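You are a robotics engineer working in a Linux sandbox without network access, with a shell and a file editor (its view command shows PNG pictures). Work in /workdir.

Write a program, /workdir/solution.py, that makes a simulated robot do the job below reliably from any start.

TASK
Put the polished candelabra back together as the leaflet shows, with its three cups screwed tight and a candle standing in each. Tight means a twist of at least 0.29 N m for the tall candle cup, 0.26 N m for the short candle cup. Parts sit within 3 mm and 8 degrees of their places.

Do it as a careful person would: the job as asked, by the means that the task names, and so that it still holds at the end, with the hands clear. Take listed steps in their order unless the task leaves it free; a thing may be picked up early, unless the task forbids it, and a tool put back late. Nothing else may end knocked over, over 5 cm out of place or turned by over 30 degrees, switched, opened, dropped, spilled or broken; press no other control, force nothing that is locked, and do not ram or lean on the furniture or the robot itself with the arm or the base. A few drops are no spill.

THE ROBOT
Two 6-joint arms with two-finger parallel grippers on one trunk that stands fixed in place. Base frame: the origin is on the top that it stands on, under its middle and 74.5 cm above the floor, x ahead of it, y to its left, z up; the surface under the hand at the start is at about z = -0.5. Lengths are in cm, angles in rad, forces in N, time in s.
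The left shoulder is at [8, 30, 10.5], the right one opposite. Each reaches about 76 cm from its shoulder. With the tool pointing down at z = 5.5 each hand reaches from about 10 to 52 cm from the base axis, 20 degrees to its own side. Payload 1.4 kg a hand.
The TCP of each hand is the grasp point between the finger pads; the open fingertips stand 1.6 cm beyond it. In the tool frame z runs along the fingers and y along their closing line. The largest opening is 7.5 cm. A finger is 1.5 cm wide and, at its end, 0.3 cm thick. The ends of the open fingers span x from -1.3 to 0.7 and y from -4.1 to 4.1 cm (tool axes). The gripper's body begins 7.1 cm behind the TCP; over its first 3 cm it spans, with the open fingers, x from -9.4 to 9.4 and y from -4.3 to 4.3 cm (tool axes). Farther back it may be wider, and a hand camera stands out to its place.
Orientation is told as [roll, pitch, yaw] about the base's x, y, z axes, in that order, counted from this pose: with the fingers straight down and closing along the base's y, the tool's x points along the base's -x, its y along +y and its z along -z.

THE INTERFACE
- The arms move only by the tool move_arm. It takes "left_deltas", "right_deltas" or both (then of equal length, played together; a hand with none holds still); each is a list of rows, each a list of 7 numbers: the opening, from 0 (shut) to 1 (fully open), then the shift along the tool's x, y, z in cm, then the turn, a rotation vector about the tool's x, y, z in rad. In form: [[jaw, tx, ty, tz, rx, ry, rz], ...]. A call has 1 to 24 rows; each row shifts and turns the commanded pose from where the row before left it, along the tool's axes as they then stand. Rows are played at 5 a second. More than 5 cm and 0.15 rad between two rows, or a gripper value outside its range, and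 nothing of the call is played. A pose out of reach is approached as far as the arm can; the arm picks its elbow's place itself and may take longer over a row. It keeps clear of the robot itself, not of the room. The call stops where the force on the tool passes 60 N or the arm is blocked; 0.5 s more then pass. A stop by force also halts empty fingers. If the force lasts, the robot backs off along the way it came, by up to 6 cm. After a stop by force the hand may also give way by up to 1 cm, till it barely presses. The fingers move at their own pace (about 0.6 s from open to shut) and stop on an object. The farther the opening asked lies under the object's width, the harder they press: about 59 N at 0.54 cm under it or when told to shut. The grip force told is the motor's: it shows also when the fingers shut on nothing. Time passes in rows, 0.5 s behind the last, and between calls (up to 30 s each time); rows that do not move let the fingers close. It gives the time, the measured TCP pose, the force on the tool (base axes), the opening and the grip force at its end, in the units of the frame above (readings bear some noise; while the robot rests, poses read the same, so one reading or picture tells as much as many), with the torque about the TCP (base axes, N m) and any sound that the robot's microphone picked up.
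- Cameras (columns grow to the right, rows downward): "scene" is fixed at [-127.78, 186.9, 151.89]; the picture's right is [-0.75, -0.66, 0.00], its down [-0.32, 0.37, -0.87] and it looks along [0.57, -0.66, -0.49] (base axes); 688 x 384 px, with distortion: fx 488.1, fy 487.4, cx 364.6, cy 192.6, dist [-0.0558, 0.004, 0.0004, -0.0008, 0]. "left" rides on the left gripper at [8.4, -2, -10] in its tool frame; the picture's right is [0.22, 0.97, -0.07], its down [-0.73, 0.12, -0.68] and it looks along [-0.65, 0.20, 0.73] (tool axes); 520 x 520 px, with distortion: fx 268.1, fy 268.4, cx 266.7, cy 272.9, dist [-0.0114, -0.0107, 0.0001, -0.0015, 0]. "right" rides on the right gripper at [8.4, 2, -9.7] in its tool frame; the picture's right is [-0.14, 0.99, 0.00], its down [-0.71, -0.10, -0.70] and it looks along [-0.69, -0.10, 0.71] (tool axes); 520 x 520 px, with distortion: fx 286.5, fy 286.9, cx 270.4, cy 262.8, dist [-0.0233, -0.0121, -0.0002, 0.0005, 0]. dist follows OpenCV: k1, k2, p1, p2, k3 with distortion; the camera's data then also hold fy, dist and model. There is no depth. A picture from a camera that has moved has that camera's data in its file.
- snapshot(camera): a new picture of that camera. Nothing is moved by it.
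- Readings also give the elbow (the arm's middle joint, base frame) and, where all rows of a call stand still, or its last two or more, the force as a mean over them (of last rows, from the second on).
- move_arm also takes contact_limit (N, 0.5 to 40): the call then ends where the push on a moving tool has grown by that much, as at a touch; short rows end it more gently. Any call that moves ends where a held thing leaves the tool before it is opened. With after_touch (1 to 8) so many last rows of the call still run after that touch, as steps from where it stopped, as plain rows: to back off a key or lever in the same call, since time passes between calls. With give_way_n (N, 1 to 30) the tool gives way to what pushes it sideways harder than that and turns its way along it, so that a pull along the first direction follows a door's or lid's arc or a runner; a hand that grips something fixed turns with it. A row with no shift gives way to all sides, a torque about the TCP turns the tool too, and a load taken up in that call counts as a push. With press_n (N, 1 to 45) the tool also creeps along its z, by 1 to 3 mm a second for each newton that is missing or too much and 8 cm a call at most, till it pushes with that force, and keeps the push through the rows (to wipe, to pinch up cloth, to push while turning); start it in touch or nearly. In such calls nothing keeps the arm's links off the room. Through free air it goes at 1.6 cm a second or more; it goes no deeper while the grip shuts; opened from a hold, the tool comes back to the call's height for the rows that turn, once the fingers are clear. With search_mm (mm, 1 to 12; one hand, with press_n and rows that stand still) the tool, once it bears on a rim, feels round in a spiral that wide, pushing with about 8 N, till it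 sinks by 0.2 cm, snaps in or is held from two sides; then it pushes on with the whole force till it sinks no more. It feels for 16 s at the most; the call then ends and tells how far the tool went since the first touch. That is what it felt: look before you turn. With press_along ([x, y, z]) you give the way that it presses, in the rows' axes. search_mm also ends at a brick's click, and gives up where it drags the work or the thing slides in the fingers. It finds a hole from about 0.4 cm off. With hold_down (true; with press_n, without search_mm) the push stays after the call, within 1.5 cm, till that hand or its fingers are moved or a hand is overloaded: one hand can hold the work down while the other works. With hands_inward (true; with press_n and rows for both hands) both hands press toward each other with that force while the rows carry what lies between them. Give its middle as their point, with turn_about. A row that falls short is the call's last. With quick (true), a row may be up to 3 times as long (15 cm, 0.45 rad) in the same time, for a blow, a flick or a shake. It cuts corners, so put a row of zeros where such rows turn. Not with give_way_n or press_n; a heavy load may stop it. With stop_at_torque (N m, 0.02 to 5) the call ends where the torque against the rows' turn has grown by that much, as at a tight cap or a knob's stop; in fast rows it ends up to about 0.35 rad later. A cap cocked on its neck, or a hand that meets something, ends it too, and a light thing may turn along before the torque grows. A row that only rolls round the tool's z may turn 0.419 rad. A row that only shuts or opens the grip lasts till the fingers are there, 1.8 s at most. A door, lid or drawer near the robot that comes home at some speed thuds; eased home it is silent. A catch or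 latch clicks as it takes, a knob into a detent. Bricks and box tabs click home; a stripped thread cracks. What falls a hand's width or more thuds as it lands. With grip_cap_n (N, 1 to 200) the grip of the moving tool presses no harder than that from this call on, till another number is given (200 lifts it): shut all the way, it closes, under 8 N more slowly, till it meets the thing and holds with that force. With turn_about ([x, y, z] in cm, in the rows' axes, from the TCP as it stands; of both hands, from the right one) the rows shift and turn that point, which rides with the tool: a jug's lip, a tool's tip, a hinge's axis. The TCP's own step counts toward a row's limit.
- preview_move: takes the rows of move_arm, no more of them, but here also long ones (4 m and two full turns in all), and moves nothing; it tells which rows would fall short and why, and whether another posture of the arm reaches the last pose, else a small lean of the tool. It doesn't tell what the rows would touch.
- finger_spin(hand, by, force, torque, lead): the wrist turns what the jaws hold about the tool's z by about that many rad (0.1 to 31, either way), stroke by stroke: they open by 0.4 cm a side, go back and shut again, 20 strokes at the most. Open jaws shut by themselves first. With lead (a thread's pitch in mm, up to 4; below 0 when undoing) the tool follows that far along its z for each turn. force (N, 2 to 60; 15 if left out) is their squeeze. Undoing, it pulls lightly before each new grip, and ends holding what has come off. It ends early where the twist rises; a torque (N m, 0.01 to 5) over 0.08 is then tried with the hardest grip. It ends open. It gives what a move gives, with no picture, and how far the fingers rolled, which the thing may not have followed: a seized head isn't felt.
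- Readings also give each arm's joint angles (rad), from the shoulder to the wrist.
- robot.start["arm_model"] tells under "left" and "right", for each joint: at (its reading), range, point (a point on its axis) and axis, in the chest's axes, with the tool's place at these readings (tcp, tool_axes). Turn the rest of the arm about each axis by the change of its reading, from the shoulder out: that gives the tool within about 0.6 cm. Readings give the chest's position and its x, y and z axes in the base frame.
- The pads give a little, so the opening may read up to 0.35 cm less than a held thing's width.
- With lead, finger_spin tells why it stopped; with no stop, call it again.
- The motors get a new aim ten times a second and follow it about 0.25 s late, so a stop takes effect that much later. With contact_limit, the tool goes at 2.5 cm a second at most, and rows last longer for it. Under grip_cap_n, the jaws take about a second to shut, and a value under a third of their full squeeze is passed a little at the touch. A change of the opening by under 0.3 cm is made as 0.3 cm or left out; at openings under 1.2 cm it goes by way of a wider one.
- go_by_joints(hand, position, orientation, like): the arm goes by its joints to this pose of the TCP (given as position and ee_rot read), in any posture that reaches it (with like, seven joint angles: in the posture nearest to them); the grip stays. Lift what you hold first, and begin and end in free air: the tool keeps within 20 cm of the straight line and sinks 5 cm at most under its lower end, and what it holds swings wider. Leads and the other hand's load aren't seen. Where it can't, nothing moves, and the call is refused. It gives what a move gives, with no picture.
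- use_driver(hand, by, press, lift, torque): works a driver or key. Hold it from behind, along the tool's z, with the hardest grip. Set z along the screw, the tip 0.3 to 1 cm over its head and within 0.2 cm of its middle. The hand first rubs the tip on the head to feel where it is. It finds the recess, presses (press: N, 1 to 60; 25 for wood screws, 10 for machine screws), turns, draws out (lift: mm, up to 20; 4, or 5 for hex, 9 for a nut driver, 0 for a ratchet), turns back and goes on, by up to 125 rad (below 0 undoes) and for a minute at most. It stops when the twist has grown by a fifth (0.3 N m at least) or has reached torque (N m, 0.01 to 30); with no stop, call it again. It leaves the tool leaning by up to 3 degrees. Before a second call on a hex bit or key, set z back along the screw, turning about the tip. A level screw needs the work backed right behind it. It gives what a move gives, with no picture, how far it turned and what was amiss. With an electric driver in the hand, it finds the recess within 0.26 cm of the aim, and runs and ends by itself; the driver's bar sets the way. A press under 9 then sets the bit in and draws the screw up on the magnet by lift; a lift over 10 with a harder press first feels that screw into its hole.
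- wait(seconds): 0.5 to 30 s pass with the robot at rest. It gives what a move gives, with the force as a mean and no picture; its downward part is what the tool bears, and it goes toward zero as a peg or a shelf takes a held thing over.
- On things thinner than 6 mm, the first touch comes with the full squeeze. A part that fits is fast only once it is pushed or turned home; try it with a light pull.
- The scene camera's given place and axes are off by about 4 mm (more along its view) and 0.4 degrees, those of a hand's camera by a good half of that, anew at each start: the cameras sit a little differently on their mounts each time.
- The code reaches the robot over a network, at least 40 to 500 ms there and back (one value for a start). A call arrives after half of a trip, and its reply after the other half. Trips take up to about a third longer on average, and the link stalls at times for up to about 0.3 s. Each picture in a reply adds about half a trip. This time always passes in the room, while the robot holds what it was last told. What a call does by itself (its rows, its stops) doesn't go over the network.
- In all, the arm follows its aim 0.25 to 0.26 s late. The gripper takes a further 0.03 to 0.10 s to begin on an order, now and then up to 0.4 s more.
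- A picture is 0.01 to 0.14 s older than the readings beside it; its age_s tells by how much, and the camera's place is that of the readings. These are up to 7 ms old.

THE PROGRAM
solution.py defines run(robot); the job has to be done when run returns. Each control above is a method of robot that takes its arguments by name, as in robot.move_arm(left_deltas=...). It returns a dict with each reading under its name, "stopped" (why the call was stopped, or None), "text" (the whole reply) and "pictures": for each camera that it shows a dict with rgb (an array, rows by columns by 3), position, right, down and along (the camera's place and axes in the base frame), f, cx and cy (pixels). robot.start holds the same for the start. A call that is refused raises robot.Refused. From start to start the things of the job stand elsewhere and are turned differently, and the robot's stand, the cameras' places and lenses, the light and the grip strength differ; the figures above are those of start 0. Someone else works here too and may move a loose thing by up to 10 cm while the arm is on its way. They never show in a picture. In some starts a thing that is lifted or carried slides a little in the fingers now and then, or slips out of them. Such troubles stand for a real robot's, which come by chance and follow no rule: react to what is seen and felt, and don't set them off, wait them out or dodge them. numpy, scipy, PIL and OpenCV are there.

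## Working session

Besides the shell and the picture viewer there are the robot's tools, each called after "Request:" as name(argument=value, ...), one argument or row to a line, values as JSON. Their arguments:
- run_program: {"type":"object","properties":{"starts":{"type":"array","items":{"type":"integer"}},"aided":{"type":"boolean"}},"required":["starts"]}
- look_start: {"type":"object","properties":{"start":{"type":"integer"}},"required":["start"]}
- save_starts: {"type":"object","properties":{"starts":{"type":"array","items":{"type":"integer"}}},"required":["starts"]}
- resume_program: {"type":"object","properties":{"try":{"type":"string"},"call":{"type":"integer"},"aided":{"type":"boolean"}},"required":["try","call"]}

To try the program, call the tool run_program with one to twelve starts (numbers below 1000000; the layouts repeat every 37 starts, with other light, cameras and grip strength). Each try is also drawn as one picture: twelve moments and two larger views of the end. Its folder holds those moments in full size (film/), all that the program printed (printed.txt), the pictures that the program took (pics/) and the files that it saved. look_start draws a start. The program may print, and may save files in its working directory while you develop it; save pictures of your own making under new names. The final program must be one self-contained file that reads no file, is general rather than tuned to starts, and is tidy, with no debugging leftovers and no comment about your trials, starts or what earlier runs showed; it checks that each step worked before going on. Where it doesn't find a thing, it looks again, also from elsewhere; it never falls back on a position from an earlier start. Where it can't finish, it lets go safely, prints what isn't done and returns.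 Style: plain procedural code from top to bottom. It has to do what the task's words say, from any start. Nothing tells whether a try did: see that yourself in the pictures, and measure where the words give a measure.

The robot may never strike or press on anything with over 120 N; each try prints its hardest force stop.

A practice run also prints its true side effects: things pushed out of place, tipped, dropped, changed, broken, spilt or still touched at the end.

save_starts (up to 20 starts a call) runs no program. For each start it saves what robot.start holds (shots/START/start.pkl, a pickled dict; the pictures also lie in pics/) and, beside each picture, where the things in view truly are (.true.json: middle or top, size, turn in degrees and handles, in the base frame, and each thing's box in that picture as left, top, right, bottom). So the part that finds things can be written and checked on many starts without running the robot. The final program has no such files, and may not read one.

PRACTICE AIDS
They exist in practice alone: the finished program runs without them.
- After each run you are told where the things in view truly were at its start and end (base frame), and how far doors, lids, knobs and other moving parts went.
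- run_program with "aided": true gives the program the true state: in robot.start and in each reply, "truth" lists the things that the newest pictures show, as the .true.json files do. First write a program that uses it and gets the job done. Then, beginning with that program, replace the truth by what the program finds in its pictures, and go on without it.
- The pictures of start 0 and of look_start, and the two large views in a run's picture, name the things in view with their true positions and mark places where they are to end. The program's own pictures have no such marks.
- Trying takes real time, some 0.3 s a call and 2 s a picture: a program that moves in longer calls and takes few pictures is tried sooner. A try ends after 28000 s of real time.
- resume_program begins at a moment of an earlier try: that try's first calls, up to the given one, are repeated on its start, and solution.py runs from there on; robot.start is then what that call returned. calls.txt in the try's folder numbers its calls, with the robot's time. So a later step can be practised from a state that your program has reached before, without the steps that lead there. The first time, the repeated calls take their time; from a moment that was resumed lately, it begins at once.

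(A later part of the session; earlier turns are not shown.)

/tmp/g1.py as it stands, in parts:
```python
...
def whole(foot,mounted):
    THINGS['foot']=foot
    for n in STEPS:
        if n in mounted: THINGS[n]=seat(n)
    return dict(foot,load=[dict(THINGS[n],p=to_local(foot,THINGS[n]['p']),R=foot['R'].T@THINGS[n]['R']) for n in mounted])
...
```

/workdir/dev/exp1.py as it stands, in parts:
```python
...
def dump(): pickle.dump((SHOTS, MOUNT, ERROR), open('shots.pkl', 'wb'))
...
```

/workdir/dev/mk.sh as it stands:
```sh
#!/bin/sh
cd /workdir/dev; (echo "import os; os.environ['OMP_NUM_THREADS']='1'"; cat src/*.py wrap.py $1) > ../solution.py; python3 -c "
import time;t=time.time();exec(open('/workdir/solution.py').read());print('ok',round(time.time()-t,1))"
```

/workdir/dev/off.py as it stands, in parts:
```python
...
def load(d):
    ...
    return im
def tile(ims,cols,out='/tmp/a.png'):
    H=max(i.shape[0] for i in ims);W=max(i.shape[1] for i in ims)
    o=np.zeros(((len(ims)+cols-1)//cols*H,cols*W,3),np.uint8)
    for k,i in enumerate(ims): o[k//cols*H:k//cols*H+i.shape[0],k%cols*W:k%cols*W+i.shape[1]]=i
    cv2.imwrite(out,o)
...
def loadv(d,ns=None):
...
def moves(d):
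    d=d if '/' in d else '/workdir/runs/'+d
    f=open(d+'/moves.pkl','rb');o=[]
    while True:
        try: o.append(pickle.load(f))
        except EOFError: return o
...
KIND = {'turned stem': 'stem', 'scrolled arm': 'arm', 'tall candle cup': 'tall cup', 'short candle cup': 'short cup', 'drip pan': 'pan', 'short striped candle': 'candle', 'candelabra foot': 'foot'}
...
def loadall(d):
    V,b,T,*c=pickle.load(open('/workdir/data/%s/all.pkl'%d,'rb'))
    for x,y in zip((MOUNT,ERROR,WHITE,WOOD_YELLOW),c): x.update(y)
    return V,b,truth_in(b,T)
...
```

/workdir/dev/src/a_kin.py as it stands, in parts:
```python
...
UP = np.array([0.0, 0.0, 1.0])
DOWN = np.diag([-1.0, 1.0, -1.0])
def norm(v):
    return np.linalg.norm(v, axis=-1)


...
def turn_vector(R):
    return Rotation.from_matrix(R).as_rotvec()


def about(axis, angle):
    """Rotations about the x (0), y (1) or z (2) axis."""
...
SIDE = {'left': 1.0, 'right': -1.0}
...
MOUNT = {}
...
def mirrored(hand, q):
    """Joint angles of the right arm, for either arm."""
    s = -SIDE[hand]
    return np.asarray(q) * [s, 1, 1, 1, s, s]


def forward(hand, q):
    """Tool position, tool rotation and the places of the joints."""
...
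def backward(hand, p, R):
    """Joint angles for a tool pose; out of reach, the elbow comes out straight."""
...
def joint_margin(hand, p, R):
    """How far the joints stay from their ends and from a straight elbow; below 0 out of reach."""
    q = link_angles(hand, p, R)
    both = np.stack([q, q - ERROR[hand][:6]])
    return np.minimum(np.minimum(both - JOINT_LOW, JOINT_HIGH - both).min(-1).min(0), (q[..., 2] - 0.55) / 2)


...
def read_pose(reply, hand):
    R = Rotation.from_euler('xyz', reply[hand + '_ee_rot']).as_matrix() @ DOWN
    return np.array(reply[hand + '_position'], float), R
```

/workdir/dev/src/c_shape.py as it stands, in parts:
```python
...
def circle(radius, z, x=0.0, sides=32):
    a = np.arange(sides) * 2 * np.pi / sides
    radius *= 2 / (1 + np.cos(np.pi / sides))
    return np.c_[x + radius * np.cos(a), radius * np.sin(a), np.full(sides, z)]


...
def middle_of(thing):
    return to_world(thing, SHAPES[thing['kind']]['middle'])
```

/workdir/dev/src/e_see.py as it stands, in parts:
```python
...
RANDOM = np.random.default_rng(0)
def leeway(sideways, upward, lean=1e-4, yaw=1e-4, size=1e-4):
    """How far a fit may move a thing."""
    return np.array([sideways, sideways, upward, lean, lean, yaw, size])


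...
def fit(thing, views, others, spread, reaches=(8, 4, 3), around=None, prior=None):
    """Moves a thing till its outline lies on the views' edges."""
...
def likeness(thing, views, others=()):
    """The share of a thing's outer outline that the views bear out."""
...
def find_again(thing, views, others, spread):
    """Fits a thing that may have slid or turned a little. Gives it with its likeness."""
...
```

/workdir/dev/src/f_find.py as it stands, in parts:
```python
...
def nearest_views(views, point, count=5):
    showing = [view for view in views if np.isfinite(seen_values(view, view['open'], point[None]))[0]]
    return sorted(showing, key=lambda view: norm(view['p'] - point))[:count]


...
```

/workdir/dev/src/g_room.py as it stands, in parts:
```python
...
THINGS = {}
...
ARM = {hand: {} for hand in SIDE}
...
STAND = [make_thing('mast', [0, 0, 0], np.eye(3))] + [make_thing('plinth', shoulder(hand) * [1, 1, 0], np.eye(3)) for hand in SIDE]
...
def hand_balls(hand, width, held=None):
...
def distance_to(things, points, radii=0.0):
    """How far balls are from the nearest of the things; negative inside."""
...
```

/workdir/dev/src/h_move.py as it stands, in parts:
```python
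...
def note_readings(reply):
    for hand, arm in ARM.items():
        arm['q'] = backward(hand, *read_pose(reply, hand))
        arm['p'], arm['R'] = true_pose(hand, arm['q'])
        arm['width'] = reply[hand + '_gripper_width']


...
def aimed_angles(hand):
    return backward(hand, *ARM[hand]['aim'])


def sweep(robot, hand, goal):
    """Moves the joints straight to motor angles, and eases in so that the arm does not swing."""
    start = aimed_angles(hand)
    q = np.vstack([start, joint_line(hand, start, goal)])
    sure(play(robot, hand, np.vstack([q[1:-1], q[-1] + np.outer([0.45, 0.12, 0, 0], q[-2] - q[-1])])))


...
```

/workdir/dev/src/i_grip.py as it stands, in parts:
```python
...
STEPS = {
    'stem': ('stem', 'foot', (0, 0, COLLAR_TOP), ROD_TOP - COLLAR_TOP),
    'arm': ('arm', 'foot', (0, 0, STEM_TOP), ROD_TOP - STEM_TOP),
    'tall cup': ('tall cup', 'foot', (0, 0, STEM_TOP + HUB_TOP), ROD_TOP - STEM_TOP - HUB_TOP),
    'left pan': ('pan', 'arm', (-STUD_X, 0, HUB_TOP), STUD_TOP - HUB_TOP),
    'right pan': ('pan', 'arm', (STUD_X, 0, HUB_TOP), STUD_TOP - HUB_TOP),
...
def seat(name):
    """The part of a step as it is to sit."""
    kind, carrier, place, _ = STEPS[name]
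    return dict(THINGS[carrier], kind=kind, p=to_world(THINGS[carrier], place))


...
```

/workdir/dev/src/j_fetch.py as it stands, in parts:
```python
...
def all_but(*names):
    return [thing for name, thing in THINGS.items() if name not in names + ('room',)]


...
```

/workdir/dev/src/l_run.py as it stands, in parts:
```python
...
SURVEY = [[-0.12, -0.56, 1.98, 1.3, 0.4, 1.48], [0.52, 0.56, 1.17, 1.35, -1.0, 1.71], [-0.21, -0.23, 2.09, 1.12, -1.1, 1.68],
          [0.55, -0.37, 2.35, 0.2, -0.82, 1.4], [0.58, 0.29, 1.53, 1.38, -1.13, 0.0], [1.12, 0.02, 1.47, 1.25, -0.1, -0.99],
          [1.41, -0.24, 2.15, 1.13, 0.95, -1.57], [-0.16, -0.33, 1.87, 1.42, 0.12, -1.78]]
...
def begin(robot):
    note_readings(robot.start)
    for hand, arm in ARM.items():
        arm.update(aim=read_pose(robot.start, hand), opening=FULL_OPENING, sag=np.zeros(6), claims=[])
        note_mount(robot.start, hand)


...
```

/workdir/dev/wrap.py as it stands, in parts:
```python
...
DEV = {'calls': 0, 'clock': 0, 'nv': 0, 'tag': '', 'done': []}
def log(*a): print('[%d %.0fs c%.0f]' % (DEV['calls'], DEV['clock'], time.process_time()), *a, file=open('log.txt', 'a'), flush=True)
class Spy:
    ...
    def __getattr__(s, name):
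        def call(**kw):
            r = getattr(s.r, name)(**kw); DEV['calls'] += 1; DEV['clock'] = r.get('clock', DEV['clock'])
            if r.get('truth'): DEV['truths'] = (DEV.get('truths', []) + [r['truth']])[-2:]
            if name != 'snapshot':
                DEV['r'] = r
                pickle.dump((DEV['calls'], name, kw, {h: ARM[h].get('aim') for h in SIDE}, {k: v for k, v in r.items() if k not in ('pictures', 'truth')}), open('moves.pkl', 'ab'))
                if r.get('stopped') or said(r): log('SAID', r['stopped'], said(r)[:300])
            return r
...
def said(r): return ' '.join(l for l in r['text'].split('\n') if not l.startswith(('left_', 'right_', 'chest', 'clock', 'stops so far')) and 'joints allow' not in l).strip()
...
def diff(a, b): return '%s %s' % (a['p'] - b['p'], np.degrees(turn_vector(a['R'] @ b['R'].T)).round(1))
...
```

```bash
cd /workdir/dev; grep -h "SAID" ../runs/019_start*/log.txt | cut -c1-120 | head -40; cat > /tmp/r1.py <<'E'
exec(open('/workdir/dev/off.py').read())
for r in '019_start2','019_start8':
    M=moves(r)
    for i,m in enumerate(M):
        if m[4]['stopped'] and 'left the tool' in m[4]['stopped']:
            h='left' if 'left_deltas' in m[2] else 'right'
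            for k in M[i-3:i+3]:
                p,R=read_pose(k[4],h); print(r,k[0],h,(p-k[3][h][0])@R,np.array(k[4][h+'_ft_force'])@R,k[4][h+'_ft_torque'],k[4][h+'_gripper_width'],'tilt %.2f'%np.arccos(-R[2,2]))
E
OMP_NUM_THREADS=1 python3 /tmp/r1.py; ./lg 019_start2 753 920 "down|near|foot |arm \[" 170 | grep -v tighten | head -40; ./lg 019_start2 860 920 | grep tighten | cut -c1-110
```

```text
[436 509s c42] SAID stopped in row 15 (left hand): the torque grew by the amount asked; the commanded pose is now the me
[487 600s c42] SAID stopped in row 18 (left hand): the held thing left the tool; the commanded pose is now the measured 
[554 724s c48] SAID stopped in row 7 (left hand): the torque grew by the amount asked; the commanded pose is now the mea
[784 1007s c60] SAID stopped in row 18 (left hand): the torque grew by the amount asked; the commanded pose is now the m
[840 1109s c61] SAID stopped in row 14 (left hand): the held thing left the tool; the commanded pose is now the measured
[1191 1573s c72] SAID stopped in row 15 (right hand): the torque grew by the amount asked; the commanded pose is now the
[230 293s c40] SAID stopped in row 9 (left hand): the torque grew by the amount asked; the commanded pose is now the mea
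[258 330s c42] SAID stopped in row 7 (right hand): the torque grew by the amount asked; the commanded pose is now the me
[558 714s c63] SAID None left hand out of reach, approached as far as the arm can: row 18 (row 18: the arm would meet th
[608 806s c68] SAID None left hand out of reach, approached as far as the arm can: row 2 (row 2: the arm would meet the 
[649 888s c73] SAID None left hand out of reach, approached as far as the arm can: row 1 (row 1: joint 4 at its end (1 i
[650 890s c73] SAID None left hand out of reach, approached as far as the arm can: row 11 (row 11: the arm would meet th
[652 893s c73] SAID None left hand out of reach, approached as far as the arm can: row 8 (row 8: joint 4 at its end (1 i
[653 897s c73] SAID None left hand out of reach, approached as far as the arm can: row 17 (row 17: the arm would meet th
[654 899s c73] SAID None left hand out of reach, approached as far as the arm can: row 7 (row 7: joint 4 at its end (1 i
[656 902s c73] SAID None left hand out of reach, approached as far as the arm can: row 1 (row 1: joint 4 at its end (1 i
[288 358s c39] SAID None right hand out of reach, approached as far as the arm can: row 9 (row 9: joint 4 at its end (1 
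[289 361s c39] SAID None right hand out of reach, approached as far as the arm can: row 12 (row 12: joint 6 at its end (
[290 362s c39] SAID None right hand out of reach, approached as far as the arm can: row 1 (row 1: joint 6 at its end (1 
[293 364s c39] SAID None right hand out of reach, approached as far as the arm can: row 2 (row 2: joint 4 at its end (1 
[294 365s c39] SAID None right hand out of reach, approached as far as the arm can: row 1 (row 1: joint 4 at its end (1 
[295 367s c39] SAID None right hand out of reach, approached as far as the arm can: row 6 (row 6: joint 4 at its end (1 
[296 368s c39] SAID None right hand out of reach, approached as far as the arm can: row 1 (row 1: joint 4 at its end (1 
[301 375s c39] SAID None right hand out of reach, approached as far as the arm can: row 1 (row 1: joint 4 at its end (1 
[302 376s c39] SAID None right hand out of reach, approached as far as the arm can: row 1 (row 1: joint 4 at its end (1 
[303 376s c39] SAID None right hand out of reach, approached as far as the arm can: row 1 (row 1: joint 4 at its end (1 
[320 414s c39] SAID None right hand out of reach, approached as far as the arm can: row 1 (row 1: joint 4 at its end (1 
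019_start2 484 left [-0.09  0.12  0.09] [-0.31  0.46  0.72] [0.02, -0.03, -0.01] 4.57 tilt 0.50
019_start2 485 left [-0.09  0.07  0.14] [-0.18  0.7   0.07] [0.02, 0.0, 0.0] 4.57 tilt 0.50
019_start2 486 left [-0.08  0.09  0.13] [-0.64  0.62  0.33] [0.01, 0.05, 0.02] 3.01 tilt 0.50
019_start2 487 left [-2.31  0.74  0.42] [ 0.1  -0.71 -0.15] [0.0, -0.01, 0.0] 0.0 tilt 0.65
019_start2 488 left [-1.79  0.74  0.33] [-9.17  2.4  -1.02] [0.04, 0.05, 0.03] 0.0 tilt 0.61
019_start2 489 left [-1.74  0.89  0.3 ] [-8.74  0.78 -1.98] [0.04, -0.03, 0.08] 0.0 tilt 0.60
019_start2 837 left [0.02 0.22 0.01] [0.71 0.94 1.02] [-0.01, -0.03, 0.0] 4.59 tilt 0.31
019_start2 838 left [-0.01  0.16  0.07] [0.82 0.5  0.89] [-0.02, 0.0, -0.03] 4.59 tilt 0.32
019_start2 839 left [-0.07  0.21  0.11] [0.35 2.26 0.08] [-0.06, -0.17, -0.04] 2.96 tilt 0.31
019_start2 840 left [-1.96  0.58  0.3 ] [-0.35 -0.51  0.79] [-0.03, -0.01, 0.01] 0.0 tilt 0.44
019_start2 841 left [-1.59  0.54  0.32] [-4.91 -1.1   1.03] [0.01, -0.02, 0.04] 0.0 tilt 0.41
019_start2 842 left [-1.54  0.68  0.26] [-3.68 -0.58  2.72] [0.02, -0.03, 0.01] 0.0 tilt 0.41
753 SAVE before screwing left cup
754 screw plan left .30000000000000293 2.2460168636906426 2.443460952792061 -2.8154379670927643 1.000000000000003
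778 stroke 2.43 of 2.44 [-.06 -.07 -.04] F [2. 0. 2.5] T [-.02 .52 .02] w 2.98 g 50 | helper [.09 .09 .04] F [1.1 -.3 .9] T [0. -.03 0.]
784 SAID stopped in row 18 (left hand): the torque grew by the amount asked
784 stroke 1.99 of 2.44 [0. 0. 0.] F [1.4 .3 2.1] T [.15 .04 -.02] w 2.91 g 50 | helper [.09 .13 .04] F [-1.2 -2. -1.] T [-.03 .05 .01]
796 stroke 2.42 of 2.44 [.12 -.18 .06] F [-1.2 -.7 1.3] T [.02 .12 0.] w 2.91 g 50 | helper [.1 .14 .05] F [-.2 .2 .4] T [.05 -.02 .02]
802 stroke 2.43 of 2.44 [.04 .01 .1] F [-.1 .1 5.9] T [-.04 .4 .03] w 2.91 g 50 | helper [.1 .14 .05] F [-.6 -.7 -.3] T [0. -.02 .02]
810 stroke 2.43 of 2.44 [.09 -.07 .08] F [-.2 -.8 5.5] T [.17 .29 .06] w 2.91 g 50 | helper [.1 .14 .04] F [-.9 .2 -.9] T [0. -.01 .01]
817 stroke 2.44 of 2.44 [.08 0. .04] F [-.1 -1.2 .9] T [.07 .14 .01] w 2.98 g 50 | helper [.11 .14 .04] F [-2. -.6 -.7] T [.02 .01 -.01]
824 stroke 2.43 of 2.44 [.07 -.03 .02] F [1.4 -1. -.6] T [.05 .35 .01] w 2.99 g 50 | helper [.11 .14 .04] F [-.9 -.4 0.] T [.01 .02 .01]
831 stroke 2.40 of 2.44 [.48 -.28 -.03] F [.8 -1.4 -.1] T [-.04 .04 .34] w 2.99 g 50 | helper [-.32 -0. .03] F [-2.3 .9 -.1] T [.01 0. -.01]
840 SAID stopped in row 14 (left hand): the held thing left the tool
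840 stroke 1.60 of 2.44 [0. 0. 0.] F [.1 -.8 -.6] T [-.03 -.01 .01] w .00 g 38 | helper [-.09 .21 .12] F [-.3 -.5 -.4] T [.01 -.01 .04]
852 TROUBLE left cup the left arm is held back
888 candle .79 [19.14 9.56 -.08] [-.01 -0. 1.]
888 candle .82 [24.37 9.5 -.15] [0. -0. 1.]
888 candle .86 [29.6 9.49 -.16] [0. -0. 1.]
888 found right cup [31.47 -22.47 2.12] [.44 .87 .22]
888 found left candle [44.52 -7.04 6.59] [-.01 -0. 1.]
888 found middle candle [45.29 -12.41 6.52] [0. -0. 1.]
888 found right candle [46.05 -17.78 6.51] [0. -0. 1.]
888 SAVE before screwing left cup
889 screw plan left .8000000000000034 2.1153278905430515 2.2689280275926285 2.9879925165404133 1.2000000000000042
907 stroke 2.21 of 2.27 [.76 1.5 .13] F [.5 14.7 16.2] T [-.4 .09 .75] w 2.91 g 47 | helper [-1.96 .28 -.01] F [-5.1 -.3 1.6] T [-.01 .01 .04]
907 SAVE tight left cup
915 TROUBLE left cup the short cup does not sit right
917 SAVE done left cup
918 plan right cup right [2.9 0. .6 3. 1.1 0.] -1.2 None
920 pick look right cup 177 .90 [-.13 .02 .11] [-2.5 1.3 -.1]
```

```bash
cd /workdir/dev; cat > /tmp/r2.py <<'E'
exec(open('/workdir/dev/off.py').read())
M=moves('019_start8')
for m in M:
    if 557<=m[0]<=566 or 607<=m[0]<=612:
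        h='left' if 'left_deltas' in m[2] else 'right'; p,R=read_pose(m[4],h)
        print(m[0],h,len(m[2][h+'_deltas']),p,p-m[3][h][0],np.degrees(norm(turn_vector(R@m[3][h][1].T))).round(1),[l for l in m[4]['text'].split('\n') if not l.startswith(('left_','right_','chest','clock'))])
print(M[5][4].keys())
E
OMP_NUM_THREADS=1 python3 /tmp/r2.py | cut -c1-520; grep -l preview *.py; grep -h -i -B1 -A3 "preview\|would fall\|fall short" ../runs/*/printed.txt ../runs/*/log.txt | head -20 | cut -c1-400
```

```text
557 right 4 [ 25.89 -32.37  39.97] [ 0.29 -0.4  -0.17] 1.0 ["right joints allow a turn about the tool's z of: [2.269, -2.269]"]
558 left 20 [16.45 21.99  6.88] [ 0.38 -0.05  0.63] 3.3 ["left hand out of reach, approached as far as the arm can: row 18 (row 18: the arm would meet the robot's body; short by 0.5 cm and 0.035 rad)", "left joints allow a turn about the tool's z of: [0.349, -0.873]"]
560 left 1 [16.42 21.73  7.43] [ 0.4  -0.06  0.54] 3.1 ["left joints allow a turn about the tool's z of: [0.349, -1.047]"]
561 left 7 [16.25 21.8   1.99] [0.3  0.03 0.75] 3.3 ["left joints allow a turn about the tool's z of: [0.349, -0.873]"]
562 left 1 [15.99 21.94  1.67] [0.32 0.19 1.01] 4.1 ["left joints allow a turn about the tool's z of: [0.175, -0.873]"]
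563 left 1 [15.91 21.94  1.58] [0.39 0.26 1.25] 4.0 ["left joints allow a turn about the tool's z of: [0.175, -0.873]"]
564 left 6 [16.31 21.79  7.09] [ 0.3  -0.15  0.5 ] 2.8 ["left joints allow a turn about the tool's z of: [0.349, -0.873]"]
565 right 5 [ 26.43 -32.53  44.9 ] [ 0.47 -0.27  0.01] 0.8 ["right joints allow a turn about the tool's z of: [2.269, -2.269]"]
566 left 20 [24.81 32.18 40.63] [-0.79  0.21  0.49] 2.7 ["left joints allow a turn about the tool's z of: [2.443, -2.269]"]
608 left 3 [15.47 21.16  1.4 ] [0.02 0.66 0.91] 11.9 ["left hand out of reach, approached as far as the arm can: row 2 (row 2: the arm would meet the robot's body; short by 0.1 cm and 0.07 rad)", "left joints allow a turn about the tool's z of: [0.0, -2.094]"]
609 left 2 [15.33 20.81  1.27] [0.12 0.75 0.78] 11.7 ["left joints allow a turn about the tool's z of: [0.0, -2.094]"]
610 left 2 [15.31 20.57  1.31] [0.16 0.73 0.73] 11.8 ["left joints allow a turn about the tool's z of: [0.0, -2.094]"]
611 left 7 [15.67 20.58  6.8 ] [ 0.2  -0.13  0.48] 10.5 ["left joints allow a turn about the tool's z of: [2.443, -1.92]"]
612 right 6 [ 26.27 -32.51  44.97] [ 0.41 -0.26  0.1 ] 0.9 ["right joints allow a turn about the tool's z of: [2.269, -2.269]"]
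dict_keys(['stopped', 'text', 'clock', 'left_position', 'left_ee_rot', 'left_ft_force', 'left_ft_torque', 'left_gripper_width', 'left_grasp_force', 'left_joint angles', 'left_elbow', 'right_position', 'right_ee_rot', 'right_ft_force', 'right_ft_torque', 'right_gripper_width', 'right_grasp_force', 'right_joint angles', 'right_elbow', "left joints allow a turn about the tool's z of", 'chest position', 'chest axes'])
exp5.py
chest axes: [[1.0, 0.0, 0.0], [0.0, 1.0, 0.0], [0.0, 0.0, 1.0]]
right hand would fall short: row 1 (row 1: joint 4 at its end (1 is at the shoulder); short by 16.5 cm and 0.0 rad; no clear posture reaches the last pose from here)
```

```bash
cd /workdir/dev; cat > exp6.py <<'E'
def run(robot):
    robot = Spy(robot)
    try:
        begin(robot)
        P=[-0.15,-0.4,1.2,1.0,0,0]
        def off(h,r=None):
            p,R=read_pose(DEV['r'],h); return p-ARM[h]['aim'][0], np.degrees(turn_vector(R@ARM[h]['aim'][1].T)), np.degrees(ARM[h]['q']-aimed_angles(h))
        for hand in SIDE:
            sweep(robot, hand, np.array([ARM[hand]['q'][0], 0.2, 1.25, 1.3, 0, 0])); log(*off(hand))
            sweep(robot, hand, mirrored(hand, P)); log(*off(hand))
        h='left'
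        for q in SURVEY[:3]:
            sweep(robot,h,mirrored(h,q)); log('plain',*off(h))
        r=robot.move_arm(left_deltas=[[1,1,1,-1,.05,.05,.05]]); note_readings(r); log('desync',*off(h))
        p,R=ARM[h]['aim']
        r=robot.go_by_joints(hand=h,position=p.tolist(),orientation=Rotation.from_matrix(R@DOWN).as_euler('xyz').tolist(),like=r[h+'_joint angles']); note_readings(r); log('gbj',*off(h)); log(r['text'])
        for q in [P]+SURVEY[:3]:
            sweep(robot,h,mirrored(h,q)); log('after',*off(h))
        sweep(robot,h,mirrored(h,P))
        r=robot.preview_move(left_deltas=[[1,1,1,-1,.05,.05,.05]]); log(r)
        out=[]
        for i in range(700):
            h='left' if i%4 else 'right'
            while True:
                p=np.array([RANDOM.uniform(8,22),RANDOM.uniform(0,45),RANDOM.uniform(1,2.5)])
                R=about(2,RANDOM.uniform(-np.pi,np.pi))@about(1,-RANDOM.uniform(-.8,.8))@DOWN
                if joint_margin(h,p[None],R[None])[0]>.05 and joint_margin(h,p[None]+5*UP,R[None])[0]>.05: break
            q=np.linspace(aimed_angles(h),backward(h,p+5*UP,R),8)[1:]; ps,Rs,_=forward(h,q); ps=[ARM[h]['aim'][0],*ps,p]; Rs=[ARM[h]['aim'][1],*Rs,R]
            rows=[[.6,*((b-a)@A).tolist(),*turn_vector(A.T@B).tolist()] for a,b,A,B in zip(ps,ps[1:],Rs,Rs[1:])]
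            r=robot.r.preview_move(**{h+'_deltas':rows}); out.append((h,p,R,said(r)))
        pickle.dump((out,MOUNT),open('prev.pkl','wb'))
    except Exception: log('CRASH', traceback.format_exc())
E
sed -i "s/if name != 'snapshot':/if name not in ('snapshot', 'preview_move'):/" wrap.py; ./mk.sh exp6.py
```

```text
ok 0.5
```

Request:
run_program(
  starts=[8],
  aided=true,
)

```text
start 8: the program ran to its end; ended at 117 s after 715 calls; force stops 0; side effects: none; picture: runs/020_start8/film.png
truly, at the start (base frame, cm): turned stem middle [20.9, 4.7, 3.1], turned 75.0 degrees; scrolled arm middle [42.3, 19.6, 1.4], turned 90.0 degrees; short striped candle middle [47.5, -22.3, 6.0], turned 15.0 degrees; drip pan middle [35.4, 18.1, 0.8], turned -153.0 degrees; short striped candle middle [48.0, -27.6, 6.0], turned -59.0 degrees; drip pan middle [47.7, 1.0, 0.8], turned 72.0 degrees; short striped candle middle [48.4, -32.9, 6.0], turned -39.0 degrees; tall candle cup middle [12.3, -1.4, 2.0], turned 31.0 degrees; short candle cup middle [16.3, 19.7, 1.0], turned 139.0 degrees; short candle cup middle [28.0, -10.6, 1.6], turned -57.0 degrees; green project board middle [36.3, -3.9, 1.0], turned -85.0 degrees; candelabra foot middle [36.3, -3.9, 5.9], turned -85.0 degrees; tumbler middle [25.5, 60.6, 21.4], turned 167.0 degrees; yellow t-shirt middle [31.4, -62.6, 1.6], its own corners (two of the hem, then the upper outer ends) [[26.6, -65.3, -0.3], [31.7, -62.0, -0.5], [35.2, -68.5, -0.5], [26.1, -51.5, -0.5]], the middle of its top edge [35.6, -58.7, -0.4], 22% lying open; candelabra leaflet middle [64.7, -0.8, 12.6], turned -83.0 degrees; citrus press middle [42.4, 73.2, 30.4], turned -136.0 degrees
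truly, at the end (base frame, cm): scrolled arm middle [42.3, 19.6, 1.4], turned 90.0 degrees; short striped candle middle [47.5, -22.3, 6.0], turned 15.0 degrees; drip pan middle [35.4, 18.1, 0.8], turned -153.0 degrees; short striped candle middle [48.0, -27.6, 6.0], turned -59.0 degrees; drip pan middle [47.7, 1.0, 0.8], turned 72.0 degrees; short striped candle middle [48.4, -32.9, 6.0], turned -39.0 degrees; tall candle cup middle [12.3, -1.4, 2.0], turned 31.0 degrees; short candle cup middle [28.0, -10.6, 1.6], turned -57.0 degrees; tumbler middle [25.5, 60.6, 21.4], turned 167.0 degrees; citrus press lever middle [38.3, 77.3, 49.7], turned to -0.0 degrees (shut 0.0, open 62.0)
truly, parts that move: citrus press lever turns from 0 (shut) to 62 (open) degrees: -0 at the start, -0 to -0 on the way, -0 at the end
```

```bash
cd /workdir; cat runs/020_start8/log.txt | cut -c1-700; tail -3 runs/020_start8/calls.txt | cut -c1-200; wc -l runs/020_start8/calls.txt
```

```text
[1 2s c1] [ 0.02  0.06 -0.14] [-0.05  0.55  0.05] [ 0.12  0.52 -0.43  0.46  0.07  0.04]
[2 4s c1] [ 0.02  0.1  -0.19] [-0.02  0.38 -0.  ] [0.41 0.06 0.16 0.16 0.4  0.14]
[3 6s c1] [-0.05  0.08 -0.13] [ 0.1   0.44 -0.16] [ 0.1   0.24 -0.08  0.28 -0.    0.28]
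[4 9s c1] [ 0.05 -0.02 -0.01] [0.09 0.14 0.11] [-0.22  0.23 -0.27  0.19 -0.33 -0.01]
[5 13s c1] plain [ 0.16 -0.07  0.1 ] [ 0.1  -0.09 -0.24] [-0.33  0.29 -0.33 -0.05 -0.11 -0.05]
[6 16s c1] plain [-0.01  0.08 -0.1 ] [ 0.32 -0.25 -0.3 ] [ 0.05  0.27 -0.45  0.7  -0.38  0.68]
[7 19s c1] plain [ 0.05  0.   -0.25] [ 0.42  0.51 -0.04] [-0.11  0.34 -0.08  0.18 -0.52  0.03]
[8 20s c1] desync [-1.12  0.23  1.05] [-1.28 -4.03  1.18] [ 1.51 -4.73  2.82 -1.93  2.16 -0.21]
[9 21s c1] gbj [-0.08 -0.05  0.07] [-0.16 -0.33  0.01] [-0.05 -0.37  0.3  -0.4   0.21 -0.2 ]
[9 21s c1] clock: 20.8
left_position: [32.34, 18.4, 24.22]
left_ee_rot: [-0.154, 1.105, 1.693]
left_ft_force: [-1.0, -0.6, -1.2]
left_ft_torque: [-0.03, 0.01, 0.0]
left_gripper_width: 7.5
left_grasp_force: 0.0
left_joint angles: [-0.209, -0.236, 0.0, 2.093, 1.117, 0.468, 1.681]
left_elbow: [1.89, 29.11, 36.2]
right_position: [33.26, -34.13, 46.44]
right_ee_rot: [0.005, -1.339, -0.153]
right_ft_force: [-0.5, 0.3, -1.4]
right_ft_torque: [0.01, -0.02, -0.01]
right_gripper_width: 7.5
right_grasp_force: 0.1
right_joint angles: [-0.154, -0.396, 0.0, 1.197, 1.002, 1.567, 0.0]
right_elbow: [-2.1, -28.71, 34.91]
chest position: [0.0, 0.02, 10.5]
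chest axes: [[1.0, 0.0, 0.0], [0.0, 1.0, 0.0], [0.0, 0.0, 1.0]]
[10 26s c1] after [-0.03 -0.12 -0.06] [-0.31  0.33  0.03] [-0.41  0.23 -0.43  0.58 -0.37 -0.35]
[11 30s c1] after [ 0.16 -0.06  0.14] [ 0.06 -0.2  -0.29] [-0.21  0.21 -0.34 -0.11 -0.    0.09]
[12 34s c1] after [-0.    0.02 -0.03] [ 0.21 -0.23 -0.02] [-0.01 -0.05 -0.04  0.03 -0.29  0.06]
[13 36s c1] after [ 0.01  0.06 -0.1 ] [ 0.41  0.16 -0.12] [ 0.08  0.32 -0.34  0.62 -0.4   0.59]
[15 42s c1] {'stopped': None, 'text': 'every row is in reach', 'every row is in reach': '', 'truth': [{'name': 'turned stem', 'centre': [20.9, 4.7, 3.1], 'size': [3.7, 3.5, 5.8], 'yaw': 75.0, 'tilt': 0, 'foot_top_z': [0.2, 6.0]}, {'name': 'scrolled arm', 'centre': [42.3, 19.6, 1.4], 'size': [19.8, 5.1, 2.7], 'yaw': 90.0, 'tilt': 0, 'foot_top_z': [0.0, 2.7]}, {'name': 'short striped candle', 'centre': [47.5, -22.3, 6.0], 'size': [2.0, 2.0, 11.5], 'yaw': 15.0, 'tilt': 0, 'foot_top_z': [0.2, 11.8]}, {'name': 'drip pan', 'centre': [35.4, 18.1, 0.8], 'size': [5.0, 5.0, 1.2], 'yaw': -153.0, 'tilt': 0, 'foot_top_z': [0.2, 1.4]}, {'name': 'short striped candle', 'centre': [48.0, -27.6, 6.0], 'size':
713 117.2 s preview_move
714 117.3 s preview_move
715 117.4 s preview_move
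715 runs/020_start8/calls.txt
```

```bash
cd /workdir/dev; cat > /tmp/r3.py <<'E'
exec(open('/workdir/dev/off.py').read())
import re,collections
out,M=pickle.load(open('/workdir/runs/020_start8/prev.pkl','rb')); MOUNT.update(M)
print(collections.Counter(re.sub(r'[\d.]+','#',o[3]) for o in out).most_common(8))
bad=np.array(['row 8' in o[3] or 'row 7' in o[3] for o in out]); anybad=np.array(['short' in o[3] for o in out]); print(bad.sum(),anybad.sum())
P=np.array([o[1] for o in out]);R=np.array([o[2] for o in out])
g=np.array([distance_to(STAND,o[1]+hand_balls(o[0],4.5)[:,:3]@o[2].T,hand_balls(o[0],4.5)[:,3]).min() for o in out])
for lo,hi in zip([-9,-2,-1,0,.5,1,2,3,4],[-2,-1,0,.5,1,2,3,4,99]): m=(g>=lo)&(g<hi); print(lo,hi,m.sum(),anybad[m].sum())
im=np.full((16*25,47*25,3),255,np.uint8)
for o,b in zip(out,anybad):
    c=np.array([46-o[1][1],23-o[1][0]])*25; d=o[2][[1,0],2]*25; x=-o[2][[1,0],0]*8
    col=(0,0,255) if b else (0,160,0); cv2.circle(im,tuple(c.astype(int)),3,col,-1 if o[0]=='left' else 1); cv2.line(im,tuple(c.astype(int)),tuple((c+d).astype(int)),col,1)
cv2.imwrite('/tmp/a.png',im)
for o in [o for o,b in zip(out,anybad) if b][:6]: print(o[1],o[3])
E
OMP_NUM_THREADS=1 python3 /tmp/r3.py
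```

```text
[('every row is in reach', 401), ("left hand would fall short: row #, # (row #: the arm would meet the robot's body; short by # cm and # rad; no clear posture reaches the last pose from here)", 79), ("left hand would fall short: row #, #, # (row #: the arm would meet the robot's body; short by # cm and # rad; no clear posture reaches the last pose from here)", 27), ("left hand would fall short: row #, # (row #: the arm would meet the robot's body; short by # cm and # rad; no clear posture reaches the last pose from here; it does with the tool turned by [-#, #, #] rad about the base axes)", 26), ("left hand would fall short: row # (row #: the arm would meet the robot's body; short by # cm and # rad; no clear posture reaches the last pose from here; it does with the tool turned by [-#, #, #] rad about the base axes)", 18), ("left hand would fall short: row #, # (row #: the arm would meet the robot's body; short by # cm and # rad; no clear posture reaches the last pose from here; it does with the tool turned by [-#, #, -#] rad about the base axes)", 17), ("left hand would fall short: row # (row #: the arm would meet the robot's body; short by # cm and # rad; no clear posture reaches the last pose from here; it does with the tool turned by [#, #, #] rad about the base axes)", 16), ("left hand would fall short: row # (row #: the arm would meet the robot's body; short by # cm and # rad; no clear posture reaches the last pose from here; it does with the tool turned by [-#, #, -#] rad about the base axes)", 13)]
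266 299
-9 -2 88 88
-2 -1 58 51
-1 0 80 58
0 0.5 35 23
0.5 1 49 28
1 2 76 24
2 3 55 7
3 4 39 8
4 99 220 12
[8.4  5.59 2.01] right hand would fall short: row 8 (row 8: the arm would meet the robot's body; short by 5.0 cm and 0.0 rad; no clear posture reaches the last pose from here; it does with the tool turned by [-0.209, 0.157, 0.0] rad about the base axes)
[13.37 44.87  2.47] left hand would fall short: row 8 (row 8: the arm would meet the robot's body; short by 4.5 cm and 0.0 rad; no clear posture reaches the last pose from here; it does with the tool turned by [-0.244, 0.105, 0.0] rad about the base axes)
[12.34 21.86  2.33] left hand would fall short: row 6, 7, 8 (row 6: the arm would meet the robot's body; short by 0.6 cm and 0.052 rad; no clear posture reaches the last pose from here)
[16.81 41.72  1.66] left hand would fall short: row 8 (row 8: the arm would meet the robot's body; short by 0.5 cm and 0.0 rad; no clear posture reaches the last pose from here; it does with the tool turned by [-0.244, 0.07, 0.0] rad about the base axes)
[18.61 22.38  1.79] left hand would fall short: row 7, 8 (row 7: the arm would meet the robot's body; short by 2.4 cm and 0.122 rad; no clear posture reaches the last pose from here; it does with the tool turned by [-0.227, 0.14, -0.017] rad about the base axes)
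[ 8.14 16.43  1.12] left hand would fall short: row 7, 8 (row 7: the arm would meet the robot's body; short by 5.0 cm and 0.192 rad; no clear posture reaches the last pose from here)
```

View /tmp/a.png

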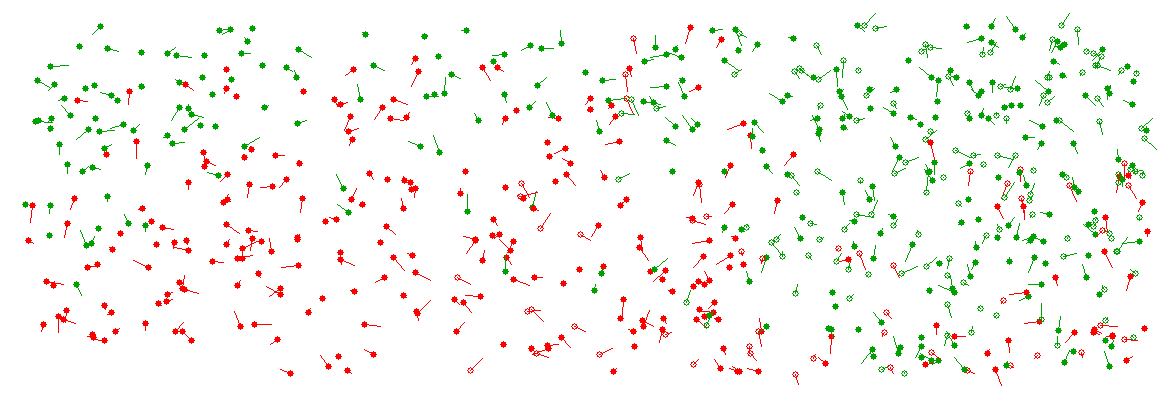

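```bash
cd /workdir/dev; ls ../shots | tr '\n' ' '; cat > /tmp/r4.py <<'E'
exec(open('/workdir/dev/off.py').read())
import json
for d in sorted(glob.glob('/workdir/shots/*'),key=lambda d:(int(d.split('/')[-1])%37,d)):
    T={}
    for f in glob.glob(d+'/pics/*.true.json')+glob.glob(d+'/*.true.json'):
        j=json.load(open(f)); j=j if isinstance(j,list) else j.get('things',j)
        for t in j:
            if t['name'] in KIND: T[t['name'],tuple(t['centre'])]=t
    print(d.split('/')[-1],len(T),[(KIND[t['name']],t['centre'],t['tilt']) for t in T.values() if t['centre'][0]<18 or (t['tilt']>20 and 'cup' not in t['name'])],[t['centre'][:2] for t in T.values() if 'foot' in t['name']])
for d in range(12):
    V,b,T=loadall(d); print('d',d,[(t['kind'],t['centre'],t['tilt']) for t in T if t['centre'][0]<18 or (t['tilt']>20 and 'cup' not in t['name'])][-4:])
E
OMP_NUM_THREADS=1 python3 /tmp/r4.py
```

```text
0 1 10 11 2 3 37 4 41 48 5 6 7 8 85 9 0 10 [] [[32.9, 3.3]]
37 11 [('short cup', [15.3, 25.0, 0.9], 87)] [[32.9, 3.3]]
1 11 [('stem', [13.3, 3.0, 2.4], 0), ('short cup', [17.3, 23.4, 1.7], 78), ('short cup', [13.2, -21.6, 0.9], 78)] [[33.9, -0.5]]
2 10 [('stem', [10.2, 7.8, 2.5], 0), ('tall cup', [14.4, -4.7, 2.2], 0)] [[32.5, 11.2]]
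3 11 [('short cup', [10.7, -16.4, 1.0], 87)] [[34.7, 1.8]]
4 11 [('stem', [12.7, 20.7, 1.1], 96)] [[35.5, 8.7]]
41 11 [('stem', [12.6, 20.7, 1.1], 96)] [[35.5, 8.7]]
5 10 [] [[35.5, -7.1]]
6 11 [] [[33.2, 0.4]]
7 11 [('stem', [17.6, -14.1, 3.0], 0), ('tall cup', [11.5, -3.4, 1.3], 67), ('short cup', [16.9, 13.6, 1.4], 78)] [[32.5, -4.3]]
8 11 [('tall cup', [12.3, -1.4, 2.0], 0), ('short cup', [16.3, 19.7, 1.0], 70)] [[36.3, -3.9]]
9 11 [] [[36.0, 2.3]]
10 10 [('stem', [16.7, -9.9, 2.0], 0), ('short cup', [13.1, 6.5, 0.5], 87)] [[33.6, -0.5]]
11 11 [('stem', [13.3, 14.9, 2.5], 0), ('tall cup', [10.3, -9.4, 1.8], 108), ('short cup', [11.1, -16.7, 1.0], 87)] [[32.5, 5.2]]
48 11 [('stem', [13.3, 14.9, 2.5], 0), ('tall cup', [12.4, -7.5, 1.7], 67), ('short cup', [10.7, -17.1, 1.0], 87)] [[32.5, 5.2]]
85 11 [('stem', [13.3, 14.9, 2.5], 0), ('tall cup', [11.1, -5.4, 1.7], 67), ('short cup', [10.8, -17.0, 1.0], 87)] [[32.5, 5.2]]
d 0 [('short cup', [15.1, 24.2, 0.9], 87)]
d 1 [('stem', [13.3, 3.0, 2.4], 0), ('short cup', [17.3, 23.4, 1.7], 78), ('short cup', [13.2, -21.6, 0.9], 78)]
d 2 [('stem', [10.2, 7.8, 2.5], 0), ('tall cup', [14.4, -4.7, 2.2], 0)]
d 3 [('short cup', [10.7, -16.4, 1.0], 87)]
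d 4 [('stem', [12.7, 20.7, 1.1], 96)]
d 5 []
d 6 []
d 7 [('stem', [17.6, -14.1, 3.0], 0), ('tall cup', [11.5, -3.4, 1.3], 67), ('short cup', [16.9, 13.6, 1.4], 78)]
d 8 [('tall cup', [12.3, -1.4, 2.0], 0), ('short cup', [16.3, 19.7, 1.0], 70)]
d 9 []
d 10 [('stem', [16.7, -9.9, 2.0], 0), ('short cup', [13.1, 6.5, 0.5], 87), ('short cup', [12.6, 18.9, 0.5], 87)]
d 11 [('stem', [13.3, 14.9, 2.5], 0), ('tall cup', [10.3, -9.4, 1.8], 108), ('short cup', [11.1, -16.7, 1.0], 87)]
```

```bash
cd /workdir/dev; grep -h "TROUBLE" ../runs/019_start*/log.txt | cut -c1-100; cat > /tmp/g2.py <<'E'
exec(open('/tmp/g1.py').read())
for r in '019_start2','019_start8','019_start9':
    V=loadv(r); b=V[20]['things']['board']; b=fit(b,V[:16],[],leeway(2,2,1e-4,.1,.05),(6,3)); F=fit(dict(b,kind='foot'),nearest_views(V[:16],b['p']+UP,10),[],leeway(.3,.2,yaw=.03),(8,4,2))
    sv=[v for v in V if norm(mirrored(v['hand'],SURVEY)-v['q']).min()<.22]
    G=np.split(np.array(sv,object),np.nonzero(np.diff([v['n'] for v in sv])>1)[0]+1)
    for g in G:
        if len(g)<6: continue
        g=list(g)[:16]; M=g[0]['mounted']; THINGS.clear(); W=whole(F,M); N=nearest_views(g,F['p']+10*UP,6)
        W,l=find_again(W,N,[],leeway(.7,.01,yaw=.15)); whole({k:W[k] for k in W if k!='load'},M); o=[]
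        for n,s in STEPS.items():
            if s[1]=='foot' or s[1] in M:
                goal=seat(n); N=nearest_views(g,middle_of(goal),6); oth=all_but(n)
                t=fit(goal,N,oth,leeway(.15,.3,.05,.1 if n=='arm' else 1e-4),(6,3,2)); o.append('%s%s %.2f %.2f'%('+' if n in M else '-',n[0]+n.split()[-1][:3],likeness(t,N,oth),norm(t['p']-goal['p'])))
        print(r[-1],g[0]['n'],len(g),'%.2f'%l,' '.join(o))
E
OMP_NUM_THREADS=1 python3 /tmp/g2.py
```

```text
[495 612s c43] TROUBLE tall cup the left arm is held back
[852 1124s c61] TROUBLE left cup the left arm is held back
[915 1242s c65] TROUBLE left cup the short cup does not sit right
[1115 1430s c70] TROUBLE right cup the left arm is held back
[1242 1655s c73] TROUBLE right cup the short cup does not sit right
[1624 1999s c86] TROUBLE middle candle the candle does not sit right
[1645 2035s c93] TROUBLE right candle no free way for the left arm
[1648 2046s c93] TROUBLE in make_safe the candle cannot be put down as it is held
[339 462s c44] TROUBLE left pan the pan is no longer where it was
[563 718s c63] TROUBLE left cup the left arm is held back
[610 808s c68] TROUBLE left cup the left arm is held back
[653 897s c73] TROUBLE left cup the left arm is held back
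[296 368s c39] TROUBLE tall cup the right arm is held back
[321 414s c40] TROUBLE tall cup no free way for the right arm
[323 418s c41] TROUBLE tall cup no free way for the right arm
2 0 16 0.71 -sste 0.15 0.28 -aarm 0.11 0.05 -tcup 0.10 0.31
2 91 14 0.79 +sste 0.88 0.17 +aarm 0.85 0.03 +tcup 0.84 0.11 -lpan 0.06 0.25 -rpan 0.12 0.07 -lcup 0.11 0.14 -rcup 0.15 0.10 -mcan 0.31 0.18
2 158 13 0.80 +sste 0.88 0.20 +aarm 0.88 0.03 +tcup 0.80 0.06 +lpan 0.83 0.08 +rpan 0.83 0.08 +lcup 0.89 0.02 -rcup 0.22 0.28 -lcan 0.26 0.13 -mcan 0.37 0.40
2 221 11 0.77 +sste 0.87 0.14 +aarm 0.80 0.10 +tcup 0.71 0.12 +lpan 0.88 0.09 +rpan 0.88 0.07 +lcup 0.89 0.04 +rcup 0.83 0.38 -lcan 0.18 0.62 -mcan 0.24 0.26 -rcan 0.31 0.17
2 336 12 0.81 +sste 0.83 0.17 +aarm 0.89 0.09 +tcup 0.82 0.08 +lpan 0.84 0.05 +rpan 0.89 0.06 +lcup 0.85 0.06 +rcup 0.89 0.13 +lcan 0.87 0.11 +mcan 0.82 0.03 -rcan 0.28 0.12
8 0 16 0.62 -sste 0.08 0.47 -aarm 0.06 0.14 -tcup 0.12 0.63
8 68 14 0.73 +sste 0.62 0.10 +aarm 0.79 0.03 +tcup 0.81 0.09 -lpan 0.22 0.32 -rpan 0.13 0.23 -lcup 0.14 0.27 -rcup 0.12 0.10 -mcan 0.25 0.29
8 131 13 0.75 +sste 0.76 0.14 +aarm 0.87 0.10 +tcup 0.83 0.08 +lpan 0.79 0.11 +rpan 0.67 0.21 -lcup 0.08 0.19 -rcup 0.17 0.22 -mcan 0.23 0.06
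8 153 7 0.77 +sste 0.48 0.16 +aarm 0.86 0.07 +tcup 0.89 0.09 +lpan 0.80 0.13 +rpan 0.91 0.08 -lcup 0.12 0.22 -rcup 0.18 0.40 -mcan 0.25 0.54
9 0 16 0.70 -sste 0.12 0.24 -aarm 0.11 0.08 -tcup 0.13 0.41
9 67 7 0.75 +sste 0.81 0.21 +aarm 0.84 0.07 +tcup 0.82 0.40 -lpan 0.13 0.33 -rpan 0.12 0.34 -lcup 0.14 0.28 -rcup 0.26 0.08 -mcan 0.31 0.09
```

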